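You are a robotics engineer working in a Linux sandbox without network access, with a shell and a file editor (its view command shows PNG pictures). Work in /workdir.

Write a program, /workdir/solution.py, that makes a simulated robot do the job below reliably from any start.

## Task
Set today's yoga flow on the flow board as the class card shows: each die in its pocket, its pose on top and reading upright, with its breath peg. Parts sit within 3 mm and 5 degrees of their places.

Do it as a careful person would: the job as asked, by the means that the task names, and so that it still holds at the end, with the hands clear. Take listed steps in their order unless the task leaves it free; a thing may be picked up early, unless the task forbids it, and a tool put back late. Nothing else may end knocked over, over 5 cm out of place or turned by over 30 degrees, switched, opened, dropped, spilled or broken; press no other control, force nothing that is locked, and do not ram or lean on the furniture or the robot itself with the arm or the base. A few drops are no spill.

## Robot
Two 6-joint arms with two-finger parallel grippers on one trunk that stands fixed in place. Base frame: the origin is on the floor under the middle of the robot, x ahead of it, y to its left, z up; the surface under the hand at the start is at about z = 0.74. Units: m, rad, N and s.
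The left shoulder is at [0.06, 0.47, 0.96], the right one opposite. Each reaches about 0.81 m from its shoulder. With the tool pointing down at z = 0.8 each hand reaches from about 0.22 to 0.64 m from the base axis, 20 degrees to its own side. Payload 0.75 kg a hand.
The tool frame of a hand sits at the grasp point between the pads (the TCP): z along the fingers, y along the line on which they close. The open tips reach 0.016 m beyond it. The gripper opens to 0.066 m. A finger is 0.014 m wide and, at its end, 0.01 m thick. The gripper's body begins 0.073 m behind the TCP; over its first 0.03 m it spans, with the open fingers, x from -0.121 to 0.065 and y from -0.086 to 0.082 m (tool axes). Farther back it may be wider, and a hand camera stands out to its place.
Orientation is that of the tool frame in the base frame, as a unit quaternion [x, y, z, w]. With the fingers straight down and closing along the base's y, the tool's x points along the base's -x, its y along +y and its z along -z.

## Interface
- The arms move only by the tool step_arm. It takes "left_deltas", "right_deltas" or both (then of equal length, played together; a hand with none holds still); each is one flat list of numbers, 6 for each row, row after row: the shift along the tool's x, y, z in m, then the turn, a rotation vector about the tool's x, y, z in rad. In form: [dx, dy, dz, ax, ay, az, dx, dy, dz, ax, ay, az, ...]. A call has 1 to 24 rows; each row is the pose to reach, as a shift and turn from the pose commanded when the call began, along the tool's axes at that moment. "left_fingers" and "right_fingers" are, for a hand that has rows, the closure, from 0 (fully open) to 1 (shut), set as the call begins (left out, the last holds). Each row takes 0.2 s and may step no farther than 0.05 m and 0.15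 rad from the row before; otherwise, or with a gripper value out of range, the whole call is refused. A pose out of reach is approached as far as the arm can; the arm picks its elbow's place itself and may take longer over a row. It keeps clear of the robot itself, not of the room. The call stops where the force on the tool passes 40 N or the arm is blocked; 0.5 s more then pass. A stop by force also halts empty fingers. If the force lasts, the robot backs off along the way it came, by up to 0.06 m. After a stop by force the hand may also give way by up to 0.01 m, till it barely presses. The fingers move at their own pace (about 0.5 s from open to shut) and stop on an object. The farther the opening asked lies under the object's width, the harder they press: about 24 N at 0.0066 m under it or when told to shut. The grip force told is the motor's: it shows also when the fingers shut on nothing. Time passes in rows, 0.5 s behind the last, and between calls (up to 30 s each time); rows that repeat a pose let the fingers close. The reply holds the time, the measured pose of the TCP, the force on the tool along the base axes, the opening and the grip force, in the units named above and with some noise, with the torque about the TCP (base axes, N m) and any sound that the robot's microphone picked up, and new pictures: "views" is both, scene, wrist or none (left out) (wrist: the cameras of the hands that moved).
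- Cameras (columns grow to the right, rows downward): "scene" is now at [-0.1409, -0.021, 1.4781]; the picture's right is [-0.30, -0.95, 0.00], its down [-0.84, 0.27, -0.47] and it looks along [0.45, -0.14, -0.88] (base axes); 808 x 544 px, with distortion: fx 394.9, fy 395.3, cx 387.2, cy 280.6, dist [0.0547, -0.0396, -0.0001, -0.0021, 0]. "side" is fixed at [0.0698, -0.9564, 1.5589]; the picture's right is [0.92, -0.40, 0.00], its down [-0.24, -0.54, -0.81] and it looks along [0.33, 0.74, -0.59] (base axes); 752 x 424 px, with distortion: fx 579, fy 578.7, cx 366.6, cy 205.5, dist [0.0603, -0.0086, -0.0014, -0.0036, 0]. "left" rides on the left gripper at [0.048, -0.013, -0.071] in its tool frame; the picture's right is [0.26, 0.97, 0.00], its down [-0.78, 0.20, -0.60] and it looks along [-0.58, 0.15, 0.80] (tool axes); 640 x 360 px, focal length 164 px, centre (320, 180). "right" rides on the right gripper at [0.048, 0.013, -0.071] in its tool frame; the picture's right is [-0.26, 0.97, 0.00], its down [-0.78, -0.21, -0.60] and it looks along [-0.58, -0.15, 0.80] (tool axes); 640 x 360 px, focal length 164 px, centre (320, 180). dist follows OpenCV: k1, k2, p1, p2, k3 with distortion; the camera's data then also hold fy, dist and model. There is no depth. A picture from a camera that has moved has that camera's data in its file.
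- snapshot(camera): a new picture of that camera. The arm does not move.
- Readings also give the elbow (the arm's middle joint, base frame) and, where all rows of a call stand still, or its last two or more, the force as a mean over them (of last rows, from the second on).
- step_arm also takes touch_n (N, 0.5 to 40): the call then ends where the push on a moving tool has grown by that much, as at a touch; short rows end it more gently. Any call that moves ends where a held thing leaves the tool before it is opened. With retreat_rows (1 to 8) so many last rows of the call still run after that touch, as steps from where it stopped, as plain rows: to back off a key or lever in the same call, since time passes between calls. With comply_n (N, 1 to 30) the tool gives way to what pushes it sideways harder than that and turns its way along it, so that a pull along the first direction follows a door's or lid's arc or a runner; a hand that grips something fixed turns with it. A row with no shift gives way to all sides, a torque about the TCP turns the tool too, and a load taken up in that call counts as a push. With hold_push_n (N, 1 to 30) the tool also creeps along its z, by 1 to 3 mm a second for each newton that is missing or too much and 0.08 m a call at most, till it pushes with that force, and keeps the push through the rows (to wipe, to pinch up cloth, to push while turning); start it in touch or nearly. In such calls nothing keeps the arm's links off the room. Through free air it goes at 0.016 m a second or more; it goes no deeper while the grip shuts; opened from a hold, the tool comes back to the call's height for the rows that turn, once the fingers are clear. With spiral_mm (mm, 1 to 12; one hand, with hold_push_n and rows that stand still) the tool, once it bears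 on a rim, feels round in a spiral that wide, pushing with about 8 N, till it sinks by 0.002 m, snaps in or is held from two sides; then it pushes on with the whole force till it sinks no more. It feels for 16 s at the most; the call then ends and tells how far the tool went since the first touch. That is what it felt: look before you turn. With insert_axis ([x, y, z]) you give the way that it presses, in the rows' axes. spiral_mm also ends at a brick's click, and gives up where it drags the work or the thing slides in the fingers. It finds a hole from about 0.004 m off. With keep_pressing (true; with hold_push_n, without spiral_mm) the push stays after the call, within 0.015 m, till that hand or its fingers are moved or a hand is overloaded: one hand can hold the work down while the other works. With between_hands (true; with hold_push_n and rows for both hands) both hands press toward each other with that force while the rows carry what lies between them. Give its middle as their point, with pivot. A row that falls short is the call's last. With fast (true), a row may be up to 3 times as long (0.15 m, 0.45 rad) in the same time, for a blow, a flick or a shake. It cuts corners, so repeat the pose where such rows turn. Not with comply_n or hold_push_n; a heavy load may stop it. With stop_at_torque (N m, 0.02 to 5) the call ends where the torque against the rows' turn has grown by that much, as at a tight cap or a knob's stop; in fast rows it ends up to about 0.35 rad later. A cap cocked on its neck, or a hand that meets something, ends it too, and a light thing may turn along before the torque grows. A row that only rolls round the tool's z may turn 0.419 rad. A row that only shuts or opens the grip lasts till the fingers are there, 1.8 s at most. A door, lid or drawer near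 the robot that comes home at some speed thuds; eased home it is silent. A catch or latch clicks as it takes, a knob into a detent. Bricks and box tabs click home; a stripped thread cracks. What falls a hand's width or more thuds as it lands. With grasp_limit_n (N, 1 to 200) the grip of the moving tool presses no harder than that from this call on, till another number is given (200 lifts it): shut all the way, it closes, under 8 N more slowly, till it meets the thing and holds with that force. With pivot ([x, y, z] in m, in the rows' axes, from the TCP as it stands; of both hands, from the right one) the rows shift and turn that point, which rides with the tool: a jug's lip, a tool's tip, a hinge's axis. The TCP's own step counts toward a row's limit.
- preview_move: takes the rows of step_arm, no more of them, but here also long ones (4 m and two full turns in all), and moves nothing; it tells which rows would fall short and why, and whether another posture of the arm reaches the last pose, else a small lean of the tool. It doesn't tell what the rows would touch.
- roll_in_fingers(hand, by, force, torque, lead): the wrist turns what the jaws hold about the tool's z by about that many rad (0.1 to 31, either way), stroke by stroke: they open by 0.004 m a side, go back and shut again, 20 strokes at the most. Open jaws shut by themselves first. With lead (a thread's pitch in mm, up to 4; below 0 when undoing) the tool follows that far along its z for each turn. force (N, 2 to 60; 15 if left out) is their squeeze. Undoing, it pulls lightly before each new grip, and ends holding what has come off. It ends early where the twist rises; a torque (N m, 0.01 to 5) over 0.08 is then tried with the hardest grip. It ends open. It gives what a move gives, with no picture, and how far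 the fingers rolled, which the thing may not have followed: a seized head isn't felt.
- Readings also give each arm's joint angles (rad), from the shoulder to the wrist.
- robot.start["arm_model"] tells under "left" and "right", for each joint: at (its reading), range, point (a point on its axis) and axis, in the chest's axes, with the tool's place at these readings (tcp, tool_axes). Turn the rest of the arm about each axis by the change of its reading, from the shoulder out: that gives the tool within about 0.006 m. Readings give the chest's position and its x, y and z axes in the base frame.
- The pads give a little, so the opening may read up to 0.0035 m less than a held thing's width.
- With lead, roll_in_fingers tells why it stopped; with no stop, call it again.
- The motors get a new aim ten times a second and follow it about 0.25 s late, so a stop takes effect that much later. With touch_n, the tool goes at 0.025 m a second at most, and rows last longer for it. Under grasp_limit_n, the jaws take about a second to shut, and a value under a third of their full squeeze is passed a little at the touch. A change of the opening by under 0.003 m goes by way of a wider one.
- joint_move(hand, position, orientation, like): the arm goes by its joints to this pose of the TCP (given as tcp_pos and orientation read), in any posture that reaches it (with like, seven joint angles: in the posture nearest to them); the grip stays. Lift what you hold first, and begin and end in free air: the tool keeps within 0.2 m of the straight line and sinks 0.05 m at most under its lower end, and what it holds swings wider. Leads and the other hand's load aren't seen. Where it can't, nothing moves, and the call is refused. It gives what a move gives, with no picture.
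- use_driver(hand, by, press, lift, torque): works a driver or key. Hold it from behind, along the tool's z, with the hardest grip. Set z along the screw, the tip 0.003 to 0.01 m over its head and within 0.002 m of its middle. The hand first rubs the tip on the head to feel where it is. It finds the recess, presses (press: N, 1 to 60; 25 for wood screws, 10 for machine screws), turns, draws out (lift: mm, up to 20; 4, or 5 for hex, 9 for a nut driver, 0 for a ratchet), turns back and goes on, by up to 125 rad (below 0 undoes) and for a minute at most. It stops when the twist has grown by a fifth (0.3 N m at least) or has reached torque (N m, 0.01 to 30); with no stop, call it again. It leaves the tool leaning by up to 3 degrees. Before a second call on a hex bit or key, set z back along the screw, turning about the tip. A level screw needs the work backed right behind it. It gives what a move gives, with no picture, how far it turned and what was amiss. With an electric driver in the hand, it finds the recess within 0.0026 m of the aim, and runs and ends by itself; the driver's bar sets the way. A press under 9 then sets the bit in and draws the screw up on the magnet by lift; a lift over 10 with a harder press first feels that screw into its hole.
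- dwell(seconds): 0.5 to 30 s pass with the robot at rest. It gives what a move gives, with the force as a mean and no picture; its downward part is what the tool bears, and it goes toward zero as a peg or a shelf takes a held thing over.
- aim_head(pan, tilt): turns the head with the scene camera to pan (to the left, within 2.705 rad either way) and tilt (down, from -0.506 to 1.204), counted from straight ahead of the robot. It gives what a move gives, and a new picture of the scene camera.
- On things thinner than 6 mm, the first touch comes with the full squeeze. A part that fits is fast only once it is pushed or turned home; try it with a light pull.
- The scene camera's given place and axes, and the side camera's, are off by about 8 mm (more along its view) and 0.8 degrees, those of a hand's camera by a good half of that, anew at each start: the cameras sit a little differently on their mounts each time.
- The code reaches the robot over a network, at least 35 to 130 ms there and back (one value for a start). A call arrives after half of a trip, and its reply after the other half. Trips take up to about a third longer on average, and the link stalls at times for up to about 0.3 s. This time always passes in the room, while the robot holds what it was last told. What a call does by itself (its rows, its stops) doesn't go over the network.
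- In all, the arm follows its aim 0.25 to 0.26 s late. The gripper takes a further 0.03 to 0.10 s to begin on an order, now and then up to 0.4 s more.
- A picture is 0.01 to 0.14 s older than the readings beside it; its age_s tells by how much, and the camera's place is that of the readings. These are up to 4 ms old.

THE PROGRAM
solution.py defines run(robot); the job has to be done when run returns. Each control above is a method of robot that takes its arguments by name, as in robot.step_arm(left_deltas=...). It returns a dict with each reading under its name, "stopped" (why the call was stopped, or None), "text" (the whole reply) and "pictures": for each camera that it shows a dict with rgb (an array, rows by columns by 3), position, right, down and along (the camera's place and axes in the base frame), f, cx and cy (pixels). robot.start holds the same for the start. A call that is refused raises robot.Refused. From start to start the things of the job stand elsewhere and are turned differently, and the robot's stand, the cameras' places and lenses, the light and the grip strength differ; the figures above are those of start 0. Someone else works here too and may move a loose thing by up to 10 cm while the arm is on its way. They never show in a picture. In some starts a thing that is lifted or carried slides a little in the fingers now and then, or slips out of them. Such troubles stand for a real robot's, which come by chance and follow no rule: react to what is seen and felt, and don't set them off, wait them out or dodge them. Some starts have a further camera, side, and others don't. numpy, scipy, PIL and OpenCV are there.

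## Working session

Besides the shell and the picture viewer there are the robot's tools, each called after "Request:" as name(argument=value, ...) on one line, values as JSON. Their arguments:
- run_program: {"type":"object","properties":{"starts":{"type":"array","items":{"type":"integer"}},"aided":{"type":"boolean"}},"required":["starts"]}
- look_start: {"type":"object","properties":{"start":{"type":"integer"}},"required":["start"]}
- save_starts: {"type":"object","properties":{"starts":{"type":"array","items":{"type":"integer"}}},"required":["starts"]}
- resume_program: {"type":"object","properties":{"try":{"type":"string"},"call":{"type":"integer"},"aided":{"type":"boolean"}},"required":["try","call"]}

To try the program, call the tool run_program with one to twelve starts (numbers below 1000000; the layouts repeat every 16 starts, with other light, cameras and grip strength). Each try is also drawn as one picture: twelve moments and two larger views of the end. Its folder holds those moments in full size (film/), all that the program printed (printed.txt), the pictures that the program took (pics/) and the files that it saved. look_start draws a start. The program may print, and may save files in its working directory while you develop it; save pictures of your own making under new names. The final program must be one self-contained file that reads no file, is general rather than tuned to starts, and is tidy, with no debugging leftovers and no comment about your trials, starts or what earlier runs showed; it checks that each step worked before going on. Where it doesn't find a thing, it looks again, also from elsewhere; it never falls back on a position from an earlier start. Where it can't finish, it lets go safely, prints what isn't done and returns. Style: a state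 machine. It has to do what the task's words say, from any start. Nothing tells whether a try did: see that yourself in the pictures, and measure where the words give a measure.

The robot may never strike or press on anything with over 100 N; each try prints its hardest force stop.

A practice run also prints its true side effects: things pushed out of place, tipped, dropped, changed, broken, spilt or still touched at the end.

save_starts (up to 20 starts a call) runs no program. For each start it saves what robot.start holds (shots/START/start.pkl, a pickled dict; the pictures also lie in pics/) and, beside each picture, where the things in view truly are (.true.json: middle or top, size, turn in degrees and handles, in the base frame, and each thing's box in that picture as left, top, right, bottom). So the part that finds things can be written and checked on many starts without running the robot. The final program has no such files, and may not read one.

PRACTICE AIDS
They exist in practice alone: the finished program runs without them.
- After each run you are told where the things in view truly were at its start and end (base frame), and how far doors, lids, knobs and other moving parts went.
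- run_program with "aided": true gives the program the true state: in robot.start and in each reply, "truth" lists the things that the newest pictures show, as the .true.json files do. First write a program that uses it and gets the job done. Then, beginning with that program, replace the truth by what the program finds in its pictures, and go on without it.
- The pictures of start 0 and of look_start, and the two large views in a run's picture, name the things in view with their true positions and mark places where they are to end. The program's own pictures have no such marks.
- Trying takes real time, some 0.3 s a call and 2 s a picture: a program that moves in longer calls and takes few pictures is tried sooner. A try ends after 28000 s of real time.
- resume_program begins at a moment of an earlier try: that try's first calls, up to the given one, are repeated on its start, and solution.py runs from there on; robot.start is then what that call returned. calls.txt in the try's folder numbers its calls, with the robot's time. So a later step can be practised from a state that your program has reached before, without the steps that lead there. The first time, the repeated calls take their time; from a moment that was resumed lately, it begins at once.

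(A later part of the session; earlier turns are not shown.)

```bash
cd /workdir; cat src/head.py src/geo.py src/arm.py
```

```text
import base64
import enum
import functools
import zlib

import cv2
import numpy as np
from scipy.optimize import linear_sum_assignment
from scipy.spatial.transform import Rotation

UP = np.array([0.0, 0.0, 1.0])
TABLE = 0.74
GREY = 100.0
SLOTS = 6
BOARD_HALF = np.array([0.215, 0.065, 0.013])
BOARD_ROUND = 0.002
BOARD_TOP = TABLE + 0.026
PITCH, POCKET_V, POCKET_HALF, HOLE_V, HOLE_RADIUS = 0.068, 0.016, 0.0205, -0.040, 0.0048
COLOURS = {"wood": (33, 12, 0.17, 0.3), "red": (357, 11, 0.4, 0.6), "orange": (24, 9, -0.02, 0.07), "yellow": (50, 9, 0.55, 0.7),
           "green": (108, 28, 0.3, 0.45), "teal": (183, 17, 0.35, 0.55), "blue": (222, 14, 0.3, 0.48), "purple": (274, 22, 0.28, 0.42)}
TIP = np.array([0.004, 0, 0.0164])
FINGER_OUTLINE = [((9.3, 0, 16.4), (-1.1, 0, 16.4), 4, 0.25, 0.75), ((-1.1, 0, 16.4), (-22.3, 6, -40), 14, 0.08, 0.9),
                  ((15.7, 18.4, -20), (9.3, 0, 16.4), 12, 0.1, 0.92)]
FINGER_PIECES = [
    [(9.3, 0, 16.4), (-1.1, 0, 16.4), (-22.3, 6, -40), (18.8, 5.7, -36), (15.7, 18.4, -20), (-14, 18.4, -20), (19, 24, -34), (-22, 26, -42)],
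    [(x, y, z) for x, z in ((18.8, -36), (24, -44), (25.5, -49), (24, -54), (19, -57.5), (-19, -57.5), (-25, -52), (-25, -45)) for y in (6.5, 27)],
    [(x, y, z) for x in (-19, 19) for y in (7.7, 27) for z in (-57, -72)]]
FULL_OPENING = 0.066
SAG = np.array([[0, 0, 0], [15.7, 10.8, 2.6], [0, 9.5, 2.9], [0, 0, 8], [0, 0, 6], [0, 0, 0]]) * 1e-3
PLAY, PLAY_BY_LOAD = np.array([4.4, 3.0, 5.5, 2.0, 1.0, 3.5]) * 1e-3, np.array([0, 0.5, 0, 0, 0, 0])
OFFSET_SPREAD = np.array([0.02, 0.02, 0.02, 0.04, 0.04, 0.04] + [0.012] * 3 + [0.004] * 3 + [0.02] * 3)
SCATTER = np.array([0.0006] * 3 + [0.003] * 3)
DIE_HALF, DIE_ROUND, POCKET_DEPTH = 0.02, 0.002, 0.012
HEAD_RADIUS, HEAD_HALF, HEAD_ROUND, STEM_RADIUS, STEM_END = 0.009, 0.010, 0.0015, 0.004, -0.021
DICE = {"green": ("COW", "STAFF", "TREE"), "purple": ("CAT", "STAR", "BOAT"), "red": ("DOG", "WHEEL", "CHAIR"),
        "yellow": ("PLANK", "TREE", "STAR"), "teal": ("COBRA", "BOAT", "WHEEL"), "black": ("CHILD", "CHAIR", "STAFF")}
BREATHS = ("blue", "orange")
WORK_AREA = np.array([[0.17, -0.37], [0.74, 0.58]])
HOLDER_HALF = np.array([0.04, 0.062, 0.01])
CARD_WIDTH, CARD_LENGTH, CARD_LEAN, CARD_PITCH, CARD_DOTS, CARD_TILES, CARD_SCALE = 0.42, 0.3, 0.52, 0.0672, 0.1165, 0.174, 1.5
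HAND_BOXES = [((-0.036, -0.086, -0.115), (0.036, 0.086, -0.073)), ((-0.125, -0.024, -0.14), (-0.036, 0.024, -0.088)),
              ((-0.035, -0.035, -0.23), (0.035, 0.035, -0.115))]
CAMERA_BLOCK = np.array([(x, y, -0.14) for x in (-0.125, -0.095, -0.065) for y in (-0.024, 0, 0.024)])
ROBOT_PLATE = np.array([(x, y, 0.835) for x in (-0.1, 0.175) for y in (-0.75, 0.75)])
GRIP = np.array([0.004, 0, 0.0124])
HOVER = 0.05
RISK_BY_MARGIN = {0.012: 0.0, 0.008: 0.2, 0.005: 0.7, 0.002: 2.5}
REGRASP_COST = 1.0
HEAD_AIMS = [(0.1, 0.9), (-0.2, 0.8), (0.4, 1.0)]
PARK = {"left": (0.27, 0.55, 1.06), "right": (0.27, -0.55, 1.06)}
CALIBRATION = [(0.05, 0.14, 0.0, 15), (0.15, 0.1, 0.7, 35), (-0.05, 0.1, -0.6, -10), (0.1, 0.12, -0.9, 30), (0.0, 0.09, 0.8, 0),
               (0.2, 0.11, 0.0, -5), (0.12, 0.15, 0.3, 40), (-0.1, 0.13, 0.0, 30)]
HOPS, TRIES, MAX_STEPS = 14, 12, 900


# ---------------------------------------------------------------- geometry

def rx(a):
    c, s = np.cos(a), np.sin(a)
    return np.array([[1.0, 0, 0], [0, c, -s], [0, s, c]])


def ry(a):
    c, s = np.cos(a), np.sin(a)
    return np.array([[c, 0, s], [0, 1.0, 0], [-s, 0, c]])


def rz(a):
    c, s = np.cos(a), np.sin(a)
    return np.array([[c, -s, 0], [s, c, 0], [0, 0, 1.0]])


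def rot(v):
    return cv2.Rodrigues(np.array(v, float))[0]


def rotvec(R):
    return Rotation.from_matrix(R).as_rotvec()


def pose(R=np.eye(3), p=(0, 0, 0)):
    T = np.eye(4)
    T[:3, :3], T[:3, 3] = R, p
    return T


def inv(T):
    return pose(T[:3, :3].T, -T[:3, :3].T @ T[:3, 3])


def apply(T, X):
    return X @ T[:3, :3].T + T[:3, 3]


def twist(x):
    return pose(rot(x[3:]), x[:3])


def untwist(T):
    return np.r_[T[:3, 3], rotvec(T[:3, :3])]


def unit(v):
    return v / (np.linalg.norm(v, axis=-1, keepdims=True) + 1e-12)


def grid(*axes):
    return np.stack(np.meshgrid(*axes, indexing="ij"), -1).reshape(-1, len(axes))


def heading(v):
    return np.arctan2(v[1], v[0])


def wrap(angle, period=2 * np.pi):
    return (angle + period / 2) % period - period / 2


def levelled(W):
    """The pose turned the least way that makes one of its axes vertical."""
    axis = W[:3, np.abs(W[2, :3]).argmax()]
    return pose(rot(np.cross(axis * np.sign(axis[2]), UP)) @ W[:3, :3], W[:3, 3])


def tool(p, yaw=0.0, tilt=0.0):
    """Tool pose with the fingers down, leaning out toward `yaw` by `tilt` (the camera's side goes down)."""
    return pose(rz(yaw) @ ry(np.pi - tilt), p)


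# ---------------------------------------------------------------- arm kinematics

SIDE = {"left": -1.0, "right": 1.0}
SHOULDER = {"left": np.array([0.06, 0.47, 0.96]), "right": np.array([0.06, -0.47, 0.96])}
UPPER, BEND, FORE, HAND = 0.30585, 0.19595, 0.300, 0.1997
Q_LOW = np.array([-2.97, -1.73, 0.38, -2.0, 0.25, -2.97])
Q_HIGH = np.array([2.97, 1.195, 3.02, 2.0, 2.11, 2.97])


def fk(hand, q):
    s = SIDE[hand]
    A = rz(s * q[0])
    F = A @ ry(q[1] + q[2])
    R = F @ rz(s * q[3]) @ ry(q[4]) @ rz(s * q[5])
    return pose(R, SHOULDER[hand] + UPPER * (A @ ry(q[1] + BEND))[:, 2] + FORE * F[:, 2] + HAND * R[:, 2])


def ik(hand, T):
    """Joint angles with the elbow up and the wrist bent down, or None out of reach."""
    s = SIDE[hand]
    w = T[:3, 3] - HAND * T[:3, 2] - SHOULDER[hand]
    cosine = (w @ w - UPPER ** 2 - FORE ** 2) / (2 * UPPER * FORE)
    if abs(cosine) >= 1:
        return None
    elbow = np.arccos(cosine)
    lean = np.arctan2(np.hypot(w[0], w[1]), w[2]) - np.arctan2(FORE * np.sin(elbow), UPPER + FORE * cosine)
    M = (rz(heading(w)) @ ry(lean + elbow)).T @ T[:3, :3]
    return np.array([s * heading(w), lean - BEND, elbow + BEND, s * np.arctan2(M[1, 2], M[0, 2]),
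                     np.arccos(np.clip(M[2, 2], -1, 1)), s * np.arctan2(M[2, 1], -M[2, 0])])


# ---------------------------------------------------------------- one arm

def motor_lead(hand, q):
    """How far each motor's aim must lead its joint: the sag under the arm's weight, and the play from friction."""
    s = SIDE[hand]
    A = rz(s * q[0])
    F = A @ ry(q[1] + q[2])
    G = F @ rz(s * q[3])
    R = G @ ry(q[4])
    axes = np.array([s * UP, A[:, 1], A[:, 1], s * F[:, 2], G[:, 1], s * R[:, 2]])
    levers = axes @ np.cross([(A @ ry(q[1] + BEND))[:, 2], F[:, 2], R[:, 2]], UP).T
    sag = (levers * SAG).sum(1)
    return sag, PLAY + PLAY_BY_LOAD * np.abs(sag)


def between(A, B, t):
    return pose(A[:3, :3] @ rot(t * rotvec(A[:3, :3].T @ B[:3, :3])), (1 - t) * A[:3, 3] + t * B[:3, 3])


def gap(A, B):
    """Distance and angle between two poses."""
    return np.linalg.norm(A[:3, 3] - B[:3, 3]), np.linalg.norm(rotvec(A[:3, :3].T @ B[:3, :3]))


def close(A, B, distance, angle):
    return bool(np.less(gap(A, B), (distance, angle)).all())


def moved(T, shift):
    return pose(p=shift) @ T


class Setback(Exception):
    """A step did not work out as planned."""


class Arm:
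    """An arm's readings and command, with a learnt model of where its tool and camera truly are."""

    def __init__(self, robot, hand):
        self.robot, self.hand = robot, hand
        self.offsets, self.doubt = np.zeros(15), np.diag(OFFSET_SPREAD ** 2)
        self.calibrated = False
        self.note(robot.start)
        view = View(robot.start["pictures"][hand], None)
        self.mount = fit_mount(view, hand, FULL_OPENING)[0]
        view.T = self.T @ self.mount
        view.block_fingers(self.mount, FULL_OPENING)
        self.gain = table_gain(view)
        self.aim = self.q + motor_lead(hand, self.q)[0]

    def note(self, reply):
        h = self.hand
        q = ik(h, pose(Rotation.from_quat(reply[h + "_orientation"]).as_matrix(), reply[h + "_tcp_pos"]))
        self.q = np.delete(reply[h + "_joint angles"], 2) if q is None else q
        self.width, self.stopped = reply[h + "_width"], reply.get("stopped")
        self.reply = reply

    def placed(self, q, offsets=None):
        x = self.offsets if offsets is None else offsets
        return moved(fk(self.hand, q + x[:6]) @ twist(x[9:]), x[6:9])

    def joints(self, T):
        x = self.offsets
        q = ik(self.hand, moved(T, -x[6:9]) @ inv(twist(x[9:])))
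        return None if q is None else q - x[:6]

    @property
    def T(self):
        return self.placed(self.q)

    def swing(self, T):
        """A long move through free air, by the joints."""
        q = self.joints(T)
        sag, play = motor_lead(self.hand, q)
        aim = q + sag + play * np.sign(q - self.q)
        goal = fk(self.hand, aim)
        self.note(self.robot.joint_move(hand=self.hand, position=goal[:3, 3].tolist(), like=np.insert(aim, 2, 0).tolist(),
                                        orientation=Rotation.from_matrix(goal[:3, :3]).as_quat().tolist()))
        self.aim = aim

    def send(self, aims, opening=None, **options):
        """Plays these motor aims as rows."""
        for first in range(0, len(aims), 24):
            part, origin = aims[first:first + 24], inv(fk(self.hand, self.aim))
            order = {self.hand + "_deltas": np.concatenate([untwist(origin @ fk(self.hand, a)) for a in part]).tolist()}
            if opening is not None:
                order[self.hand + "_fingers"] = float(np.clip(1 - opening / FULL_OPENING, 0, 1))
            self.note(self.robot.step_arm(views="none", **order, **options))
            self.aim = part[-1]
            if self.stopped:
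                raise Setback(f"the {self.hand} arm stopped: {self.stopped}")

    def follow(self, path, **options):
        """Moves through these joint angles, each motor leading its joint by its sag and play."""
        last, aims = self.q, []
        lead = self.aim - self.q - motor_lead(self.hand, self.q)[0]
        for q in path:
            sag, play = motor_lead(self.hand, q)
            moving = np.abs(q - last) > 0.0007
            lead = np.where(moving, play * np.sign(q - last), np.clip(lead, -play, play))
            last = np.where(moving, q, last)
            aims.append(last + sag + lead)
        self.send(aims, **options)

    def glide(self, *goals, step=0.025, **options):
        """Moves the tool along straight lines."""
        path = []
        for start, goal in zip((self.T,) + goals, goals):
            distance, angle = gap(start, goal)
            count = int(max(distance / step, angle / (3.6 * step))) + 1
            path += [self.joints(between(start, goal, (k + 1) / count)) for k in range(count)]
        if any(q is None for q in path):
            raise Setback("a place is out of reach")
        self.follow(path, **options)

    def fingers(self, opening, rows=4, **options):
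        self.send([self.aim] * rows, opening, **options)

    def look(self):
        picture = self.robot.snapshot(camera=self.hand)["pictures"][self.hand]
        view = View(picture, self.T @ self.mount, self.gain)
        view.block_fingers(self.mount, self.width)
        return view

    def camera_spread(self, pivot):
        """Slopes of a seen pose by the offsets, and the covariance that is to be expected of it."""
        centre = pose(p=pivot)
        here = self.T @ self.mount @ centre
        J = np.array([untwist(inv(self.placed(self.q, self.offsets + 1e-5 * e) @ self.mount @ centre) @ here)
                      for e in np.eye(15)]).T / 1e-5
        return J, J @ self.doubt @ J.T + np.diag(SCATTER ** 2)

    def learn(self, thing, fit, pivot):
        """Kalman update of the offsets from a picture of a thing whose pose is known."""
        centre = pose(p=pivot)
        before = self.offsets
        for _ in range(2):
            miss = untwist(inv(centre) @ fit.T @ inv(thing) @ self.T @ self.mount @ centre)
            J, spread = self.camera_spread(pivot)
            gain = self.doubt @ J.T @ np.linalg.inv(spread + 4 * np.linalg.inv(fit.information))
            self.offsets = before + gain @ (miss + J @ (self.offsets - before))
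        self.doubt = self.doubt - gain @ J @ self.doubt + np.diag((0.01 * OFFSET_SPREAD) ** 2)
```

```bash
cd /workdir; cat src/job.py
```

```text
# ---------------------------------------------------------------- the job

class State(enum.Enum):
    READ, SURVEY, CALIBRATE, SEARCH, CHOOSE, APPROACH, GRASP, CARRY, SET_DOWN, INSERT, CHECK, RECOVER, FINISH, DONE = range(14)


class Part:
    """A loose die or peg and its pose, as last seen."""

    def __init__(self, kind, colour, W):
        self.kind, self.colour, self.W = kind, colour, W

    def __str__(self):
        return f"{self.colour} {self.kind.name}"

    @property
    def corners(self):
        return apply(self.W, self.kind.corners)


class Place:
    """A pocket or a hole, with the part that belongs there and that part's pose P on the board."""

    def __init__(self, kind, colour, P, name):
        self.kind, self.colour, self.P, self.name = kind, colour, P, name
        self.filled, self.tries = False, 0

    def seat(self, board, W):
        """The pose in this place that is nearest to W: a peg may keep its spin."""
        goal = board @ self.P
        if self.kind is PEG:
            spin = goal[:3, :3].T @ W[:3, :3]
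            goal = goal @ pose(rz(np.arctan2(spin[1, 0] - spin[0, 1], spin[0, 0] + spin[1, 1])))
        return goal

    def shows_filled(self, view, board):
        T = inv(view.T) @ board @ self.P
        if self.kind is DIE:
            return ink_score(view, T, self.colour, view.blocked) > 0.25
        return sample(view.colour(self.colour), view.pixels(apply(T, HEAD_CORNERS * 0.7))).max() > 0.5


def places_of(flow):
    pockets = [Place(DIE, colour, pose(FACES[face].T, pocket_point(slot) + (DIE_HALF - POCKET_DEPTH) * UP), f"pocket {slot + 1}")
               for slot, (colour, face, _) in enumerate(flow)]
    return pockets + [Place(PEG, breath, pose(p=hole_point(slot) + HEAD_HALF * UP), f"hole {slot + 1}")
                      for slot, (_, _, breath) in enumerate(flow)]


def card_strips(card):
    return [apply(card, grid((-CARD_WIDTH / 2, CARD_WIDTH / 2), (s, s + 0.02), (0, -0.1 * (s > 0))))
            for s in np.arange(0, CARD_LENGTH, 0.02)]


def within(frame, half):
    """A test of whether points lie over the rectangle of this size round the frame's origin."""
    return lambda points: (np.abs(apply(inv(frame), points)[..., :2]) < half).all(-1)


class Job:
    """Each state is a method that does its step, checks it, and returns the next state or raises a Setback."""

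    def __init__(self, robot):
        self.robot = robot
        self.arms = [Arm(robot, hand) for hand in SIDE]
        self.lens, self.gain = np.eye(4), 1.0
        self.board = self.card = self.holder = self.order = None
        self.places, self.loose, self.woodwork, self.spots, self.shunned = [], [], [], [], []
        self.arm = self.part = self.place = self.planner = self.G = self.H = self.hold = self.view = None
        self.searches = 0

    def run(self):
        state = State.READ
        for step in range(MAX_STEPS + 3):
            try:
                state = getattr(self, state.name.lower())()
            except (Setback, self.robot.Refused) as setback:
                print(f"{state.name}: {setback}")
                state = State.DONE if state is State.FINISH else State.RECOVER
            if state is State.DONE:
                break
            if step >= MAX_STEPS:
                state = State.FINISH
        undone = [place.name for place in self.places if not place.filled] if self.places else ["the whole flow"]
        print("Not done: " + ", ".join(undone) if undone else "The flow is set.")

    # ------------------------------------------------------------ what is known of the table

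    def seated(self, kinds=(DIE, PEG)):
        return [Part(p.kind, p.colour, self.board @ p.P) for p in self.places if p.filled and p.kind in kinds]

    def terrain(self, without=None):
        fixed = [ROBOT_PLATE, apply(self.board, corners_of(BOARD_HALF))] + card_strips(self.card) + self.woodwork
        return Terrain(fixed, [part.corners for part in self.loose + self.seated() if part is not without])

    def levels(self, kind):
        """The heights on which a part may rest, each with where that holds."""
        on_board = within(self.board, BOARD_HALF[:2] + 0.005)
        inside = within(self.board, BOARD_HALF[:2])
        area = within(pose(p=np.r_[WORK_AREA.mean(0), 0]), np.ptp(WORK_AREA, axis=0) / 2)
        levels = [(TABLE, lambda points: area(points) & ~inside(points)), (BOARD_TOP, on_board)]
        if kind is DIE:
            levels.append((BOARD_TOP - POCKET_DEPTH, within(self.board @ pose(p=(0, POCKET_V, 0)), (0.18, 0.008))))
        if self.holder is not None:
            levels.append((self.holder[2, 3], within(self.holder, HOLDER_HALF[:2])))
        return levels

    def parts_in(self, view, farthest):
        """The dice and pegs that show in the view and have not been seated."""
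        filled = [part.colour for part in self.seated([DIE])]
        dice = [(colour,) + find_die(view, colour, self.levels(DIE)) for colour in DICE if colour not in filled]
        parts = [Part(DIE, colour, W) for colour, score, W in dice if score > 0.35]
        for colour in BREATHS:
            pegs = [Part(PEG, colour, W) for _, W in find_pegs(view, colour, self.levels(PEG), farthest)
                    if all(gap(W, peg.W)[0] > 0.016 for peg in self.seated([PEG]))]
            parts += pegs[:self.wanted(colour)]
        return parts

    def wanted(self, colour):
        return sum(place.colour == colour and not place.filled for place in self.places)

    def missing(self):
        return {place.colour for place in self.places
                if sum(part.colour == place.colour for part in self.loose) < self.wanted(place.colour)}

    def fit_board(self, view, starts, prior, pivot, expected):
        dice = [(place.colour, place.P) for place in self.places if place.filled and place.kind is DIE]
        match = set_board_matches(view, dice, [part.corners for part in self.loose + self.seated([PEG])])
        return max((fit_pose(view, T, match, (9, 6, 4, 3, 2, 2), prior, pivot, expected) for T in starts), key=lambda fit: fit.count)

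    def head_view(self, pan, tilt):
        picture = self.robot.aim_head(pan=pan, tilt=tilt)["pictures"]["scene"]
        if not self.places:
            self.gain = table_gain(View(picture, picture_pose(picture)))
        return View(picture, picture_pose(picture) @ self.lens, self.gain)

    # ------------------------------------------------------------ moves and looks that the states share

    def travel(self, arm, G, opening, held=None, H=None):
        points = gripper_points(arm.hand, opening)
        if held is not None:
            points = np.r_[points, apply(H, filled(held.kind.corners, 0.008))]
        path = route(arm, G, self.terrain(held), points)
        if path is None:
            raise Setback("no free way there")
        arm.follow(path, opening=None if held else opening)

    def park(self, arm):
        G = tool(PARK[arm.hand])
        if gap(arm.T, G)[0] > 0.03:
            if arm.T[2, 3] < 1.02:
                self.travel(arm, G, FULL_OPENING)
            arm.swing(G)

    def locate(self):
        """Finds the part at rest near where it is believed to be."""
        part = self.part
        view = self.view = self.arm.look()
        if part.kind is DIE:
            score, T = sight_die(view, inv(view.T) @ part.W, part.colour, belief(0.006, 0.1), [])
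            found = [(score, view.T @ T) if score > 0.5 else find_die(view, part.colour, self.levels(DIE))]
        else:
            found = find_pegs(view, part.colour, self.levels(PEG), 0.3)
        found = [W for score, W in found if score > 0.4 and gap(W, part.W)[0] < 0.007 + part.kind.radius]
        if not found:
            raise Setback(f"the {part} is not where it was")
        part.W = levelled(found[0]) if gap(found[0], levelled(found[0]))[1] < 0.12 else found[0]

    def sight_held(self, settled=False):
        """Looks at the part in the fingers. Once its pose there is settled, only a clear slide changes it."""
        arm, part = self.arm, self.part
        if abs(arm.width - part.kind.widths[self.hold]) > 0.007:
            raise Setback(f"the {part} is not in the fingers")
        self.view = arm.look()
        slides = grid((-0.006, 0, 0.006), [0], (-0.006, 0, 0.006), [0], (-0.3, 0, 0.3), [0]) @ np.kron(np.eye(2), arm.mount[:3, :3])
        prior = belief((0.004, 0.0015, 0.004), (0.04, 0.08, 0.04), arm.mount[:3, :3].T)
        score, T = part.kind.sight(self.view, inv(arm.mount) @ self.H, part.colour, prior, slides)
        if score < 0.35:
            raise Setback(f"the {part} does not sit in the fingers as it should")
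        if not settled or not close(arm.mount @ T, self.H, 0.0025, 0.08):
            self.H = arm.mount @ T
        part.W = arm.T @ self.H

    def sight_board(self, board, shift, turn):
        """The board's pose as the hand's last picture has it."""
        T = inv(self.view.T) @ board
        fit = self.fit_board(self.view, [T], belief(shift, turn), inv(self.arm.mount)[:3, 3], T)
        if fit.support < 0.25 or fit.count < 20:
            raise Setback("the board does not show where it was")
        return self.view.T @ fit.T

    def let_go(self):
        """Opens the fingers a little and lifts them off the part."""
        arm, part = self.arm, self.part
        arm.fingers(part.kind.opening(self.hold))
        self.H = None
        arm.glide(moved(arm.T, HOVER * UP), step=0.012)

    # ------------------------------------------------------------ the states

    def read(self):
        """Finds the board, which also trues up the head's camera, and reads the class card."""
        for arm in self.arms:
            self.park(arm)
        for aim in HEAD_AIMS * 2:
            view = self.head_view(*aim)
            fits = find_board(view, 0.012)
            if fits and fits[0].support > 0.7:
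                self.board = levelled(view.T @ fits[0].T)
                self.board[:3, 3] = view.on_plane(view.project(self.board[:3, 3]), BOARD_TOP)
                truly = self.board @ inv(fits[0].T)
                self.lens, view.T = self.lens @ inv(view.T) @ truly, truly
                self.card, flow = read_card(view)
                if flow:
                    self.places = places_of(flow)
                    return State.SURVEY
        print("The board or the class card was not found.")
        return State.FINISH

    def survey(self):
        """Takes stock of the table with the hands out of the way."""
        for arm in self.arms:
            self.park(arm)
        view = self.head_view(*HEAD_AIMS[0])
        self.track_board(view)
        for place in self.places:
            place.filled = bool(place.filled and place.shows_filled(view, self.board))
        before, self.loose = self.loose, self.parts_in(view, 2.0)
        for part in self.loose:
            for old in before:
                if old.colour == part.colour and part.kind.alike(old.W, part.W):
                    part.W = old.W
        known = [apply(self.board, corners_of(BOARD_HALF))] + [part.corners for part in self.loose + self.seated()]
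        self.holder, others = find_woodwork(view, known)
        self.woodwork = [np.r_[points, points + 0.075 * UP] for points in others]
        if self.holder is not None:
            self.woodwork.append(apply(self.holder, corners_of(HOLDER_HALF)))
        self.spots = free_spots(view)
        return State.CHOOSE if all(arm.calibrated for arm in self.arms) else State.CALIBRATE

    def track_board(self, view):
        T = inv(view.T) @ self.board
        starts = [T]
        for _ in range(2):
            prior = resting_belief(view, (0.02, 0.02, 0.0005), (0.002, 0.002, 0.1))
            fit = max((self.fit_board(view, [start], prior, start[:3, 3], start) for start in starts), key=lambda fit: fit.count)
            if fit.support > 0.6:
                if not close(fit.T, T, 0.002, 0.007):
                    self.board, self.order = levelled(view.T @ fit.T), None
                return
            W = slab_guess(view, view.colour("wood"), BOARD_HALF)[1]
            starts = [inv(view.T) @ W @ pose(rz(np.pi * (W[:3, 0] @ self.board[:3, 0] < 0)))]

    def calibrate(self):
        """Learns each arm's offsets from its views of the board in several postures."""
        terrain = self.terrain()
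        for arm in [arm for arm in self.arms if not arm.calibrated]:
            self.take_over(arm)
            along = self.board[:3, 0] * np.sign(self.board[1, 0]) * -SIDE[arm.hand]
            good = 0
            for u, height, yaw, tilt in CALIBRATION:
                p = self.board[:3, 3] + u * along + (-0.07, 0, height)
                G = tool(p, heading(p - SHOULDER[arm.hand]) / 2 + yaw, np.radians(tilt))
                if good < 4 and pose_cost(arm, moved(G, -0.03 * UP), FULL_OPENING, terrain) < 1:
                    self.travel(arm, G, FULL_OPENING)
                    view = arm.look()
                    T, pivot = inv(view.T) @ self.board, inv(arm.mount)[:3, 3]
                    starts = likely_turns(view, T, pivot, 0.11) if good < 2 else [T]
                    fit = self.fit_board(view, starts, belief(0.012, 0.08), pivot, T)
                    if fit.support > 0.6:
                        arm.learn(self.board, fit, pivot)
                        good += 1
            if good < 2:
                raise Setback(f"the {arm.hand} hand does not make out the board")
            arm.calibrated = True
        return State.CHOOSE

    def search(self):
        """Looks for the missing parts with the head turned elsewhere, then with the hands' cameras from above."""
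        self.searches += 1
        for view, farthest in self.search_views():
            for part in self.parts_in(view, farthest):
                if part.colour in self.missing() and all(gap(part.W, other.W)[0] > 0.018 for other in self.loose):
                    self.loose.append(part)
            if not self.missing():
                break
        return State.CHOOSE

    def search_views(self):
        for arm in self.arms:
            self.park(arm)
        for aim in HEAD_AIMS[1:]:
            yield self.head_view(*aim), 2.0
        for arm in self.arms:
            self.take_over(arm)
            for x, y in grid((0.5, 0.33), (0.3, 0.12, -0.05)) * (1, -SIDE[arm.hand]):
                G = tool((x, y, 0.93), heading((x, y, 0) - SHOULDER[arm.hand]), 0.4)
                if pose_cost(arm, G, FULL_OPENING, self.terrain()) < 1:
                    self.travel(arm, G, FULL_OPENING)
                    yield arm.look(), 0.4

    def take_over(self, arm):
        """Makes this arm the working one."""
        self.park(next(other for other in self.arms if other is not arm))
        self.arm = arm

    def partners(self):
        """For each open place its loose part, if seen: pegs go where one arm can take them, and stay where they sit."""
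        def cost(place, part):
            ends = np.array([part.W[:3, 3], (self.board @ place.P)[:3, 3]])
            stretch = min((np.maximum(np.linalg.norm(ends - SHOULDER[hand], axis=1) - 0.6, 0) ** 2).sum() for hand in SIDE)
            return 100 * (place.colour != part.colour) + stretch - (np.linalg.norm(ends[0] - ends[1]) < 0.008)

        places = [place for place in self.places if not place.filled]
        costs = np.reshape([cost(place, part) for place in places for part in self.loose], (len(places), len(self.loose)))
        return {places[i]: self.loose[j] for i, j in zip(*linear_sum_assignment(costs)) if costs[i, j] < 50}

    def choose(self):
        """Picks the next place: one that leaves room for the others, and whose part is easy to fetch as things stand."""
        if self.missing() and self.searches < 1:
            return State.SEARCH
        if self.order is None:
            bare = Terrain([ROBOT_PLATE, apply(self.board, corners_of(BOARD_HALF))] + card_strips(self.card), [])
            self.order = filling_order(self.arms, bare, self.board, self.places)
        step, regret = (table[sum(place.filled << i for i, place in enumerate(self.places))] for table in self.order)
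        regret = regret + [0.4 * place.tries for place in self.places]
        partners, best = self.partners(), np.inf
        for i in np.argsort(regret):
            place = self.places[i]
            part, goal = partners.get(place), self.board @ place.P
            if part is None or place.tries >= TRIES or best < regret[i] + 0.35 or any(
                    gap(other.W, goal)[0] < other.kind.radius + place.kind.radius for other in self.loose if other is not part):
                continue
            planner = Planner(self.arms, self.terrain(part), part.kind, goal, self.spots, self.shunned)
            overturn = np.arccos(np.clip(part.W[2, :3] @ goal[2, :3], -1, 1))
            excess = regret[i] + max(planner.pick(part.W)[0] - step[i] - overturn, 0)
            if excess < best:
                best, self.place, self.part, self.planner = excess, place, part, planner
        if best < np.inf:
            self.place.tries += 1
            return State.APPROACH
        return State.SEARCH if self.missing() and self.searches < 3 else State.FINISH

    def approach(self):
        """Brings a hand over the part and makes sure of its pose."""
        part, near = self.part, None
        for _ in range(5):
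            cost, arm, G, self.hold = self.planner.pick(part.W, near)
            if cost == np.inf:
                raise Setback(f"no way to grip the {part}")
            self.G = G
            if near is not None and arm is near[0] and close(G, near[1], 0.012, 0.25):
                return State.GRASP
            self.take_over(arm)
            self.travel(arm, moved(G, HOVER * UP), part.kind.opening(self.hold))
            self.locate()
            near = (arm, G)
            if self.is_seated():
                return State.SURVEY
        raise Setback(f"the {part} does not keep its place")

    def is_seated(self):
        """Whether the part, as just seen, sits in its place; if so, the place is filled. Depth is seen less well than the rest."""
        part, place = self.part, self.place
        if gap(part.W, self.board @ place.P)[0] > 0.012:
            return False
        seat = place.seat(self.sight_board(self.board, 0.005, 0.03), part.W)
        miss, ray = part.W[:3, 3] - seat[:3, 3], unit(seat[:3, 3] - self.view.T[:3, 3])
        if abs(miss @ ray) < 0.006 and np.linalg.norm(np.cross(miss, ray)) < 0.0025 and gap(part.W, seat)[1] < 0.09:
            place.filled, self.searches = True, 0
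            self.loose.remove(part)
        return place.filled

    def grasp(self):
        """Lowers the hand, shuts it and lifts the part."""
        arm, part, G = self.arm, self.part, self.G
        self.shunned.append((arm.hand, G))
        arm.glide(moved(G, 0.035 * UP), G, step=0.01)
        if gap(arm.T, G)[0] > 0.007:
            raise Setback("the hand does not get down to the part")
        arm.fingers(0.0, rows=5)
        if abs(arm.width - part.kind.widths[self.hold]) > 0.005:
            raise Setback(f"the fingers missed the {part}")
        self.H = part.kind.gripped(inv(arm.T) @ part.W)
        arm.glide(moved(arm.T, HOVER * UP), step=0.015)
        self.sight_held()
        self.shunned.pop()
        return State.CARRY

    def carry(self):
        """Takes the part to above its place, or above a free spot where it is set down to be gripped anew."""
        arm = self.arm
        for _ in range(4):
            goal, final = self.planner.put(arm, self.H, self.hold)
            if goal is None:
                raise Setback("no way to put the part down")
            self.G = goal @ inv(self.H)
            self.travel(arm, moved(self.G, HOVER * UP), self.part.kind.opening(self.hold), self.part, self.H)
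            self.sight_held()
            if close(goal @ inv(self.H), self.G, 0.01, 0.12):
                self.G = goal @ inv(self.H) if final else moved(self.G, (goal[2, 3] - (self.G @ self.H)[2, 3]) * UP)
                return State.INSERT if final else State.SET_DOWN
        raise Setback("the part keeps sliding in the fingers")

    def set_down(self):
        arm, part = self.arm, self.part
        arm.glide(moved(self.G, 0.02 * UP), self.G, step=0.008)
        W = arm.T @ self.H
        self.let_go()
        part.W = part.kind.resting(levelled(W)[:3, :3], W[:3, 3])
        self.locate()
        self.place.tries += 0.25
        return State.APPROACH if self.place.tries < TRIES else State.SURVEY

    def insert(self):
        """Dabs the part at its place, each time corrected by the last miss, until it sinks in; then seats it and lets go."""
        arm, part, place, sink = self.arm, self.part, self.place, self.part.kind.sink
        board = self.sight_board(self.board, 0.005, 0.03)
        if gap(board @ place.P, self.board @ place.P)[0] > 0.012:
            raise Setback("the board has moved")
        bias = np.zeros(3)

        def over(height, shift):
            """The tool's pose with the part's foot so high over the rim."""
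            return moved(place.seat(board, arm.T @ self.H), (sink + height) * board[:3, 2] + shift) @ inv(self.H)

        def felt_depth():
            return (over(0, bias)[:3, 3] - arm.T[:3, 3]) @ board[:3, 2]

        def seen_miss():
            """From the middle of the rim to the part's foot."""
            nonlocal board
            self.sight_held(settled=True)
            board = self.sight_board(board, 0.002, 0.015)
            rim = moved(board @ place.P, (sink - part.kind.foot) * board[:3, 2])[:3, 3]
            return apply(part.W @ inv(place.seat(board, part.W)), rim - sink * board[:3, 2]) - rim

        arm.glide(over(0.025, bias), over(0.008, bias), step=0.012)
        bias -= 0.6 * (seen_miss() - 0.008 * board[:3, 2])
        inward = unit((SHOULDER[arm.hand] - part.W[:3, 3]) * (1, 1, 0))
        for hop in range(HOPS):
            dither = 0.0006 * inward + 0.0004 * np.sqrt(hop) * rz(2.4 * hop)[:, 0]
            arm.glide(*(over(height, bias + dither) for height in (0.008, 0.004, -0.006)), step=0.004)
            if felt_depth() > 0.003:
                arm.glide(over(-sink - 0.001, bias), step=0.003)
            depth, miss = felt_depth(), seen_miss()
            height = miss @ board[:3, 2]
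            if depth > 0.006 and height < -0.006:
                self.let_go()
                part.W = place.seat(board, part.W)
                return State.CHECK
            if part.kind is PEG and height > -0.006:
                ray = part.W[:3, 3] - self.view.T[:3, 3]
                miss = miss - ray * (height + 0.0003) / (ray @ board[:3, 2])
            bias -= 0.55 * (miss - dither) * (1, 1, 0) + np.clip(depth - 0.001, -0.002, 0.002) * UP
            arm.glide(moved(arm.T, (0.008 + max(depth, 0)) * UP), step=0.005)
        raise Setback(f"the {part} does not go into {place.name}")

    def check(self):
        self.locate()
        if not self.is_seated():
            print(f"CHECK: the {self.part} does not sit in {self.place.name}")
        return State.SURVEY

    def recover(self):
        """Frees the hand after a setback; a part that it still holds is first put on the table."""
        arm = self.arm
        if arm is not None:
            if arm.stopped:
                arm.swing(moved(arm.T, 0.02 * UP))
            if self.H is not None and 0.008 < arm.width < 0.06:
                self.put_away()
            self.H = None
            arm.fingers(max(0.03, min(arm.width + 0.012, FULL_OPENING)))
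            stop = raised(arm, arm.T, min(arm.T[2, 3] + HOVER, 1.06))
            if stop is not None:
                arm.glide(arm.placed(stop), step=0.012)
        return State.SURVEY if self.places else State.FINISH

    def put_away(self):
        arm, part, H = self.arm, self.part, self.H
        self.H = None
        terrain, opening = self.terrain(part), part.kind.opening(self.hold)
        goals = [part.kind.resting(rz(yaw) @ (arm.T @ H)[:3, :3], spot) @ inv(H) for spot in self.spots for yaw in YAWS]
        cost, k = min(((pose_cost(arm, G, opening, terrain) + gap(G, arm.T)[0], k) for k, G in enumerate(goals)), default=(np.inf, 0))
        if cost < np.inf:
            arm.glide(moved(arm.T, 0.02 * UP), step=0.01)
            self.travel(arm, moved(goals[k], HOVER * UP), opening, part, H)
            arm.glide(goals[k], step=0.008)

    def finish(self):
        if self.H is not None:
            self.recover()
        for arm in self.arms:
            self.park(arm)
        return State.DONE


def run(robot):
    Job(robot).run()
```

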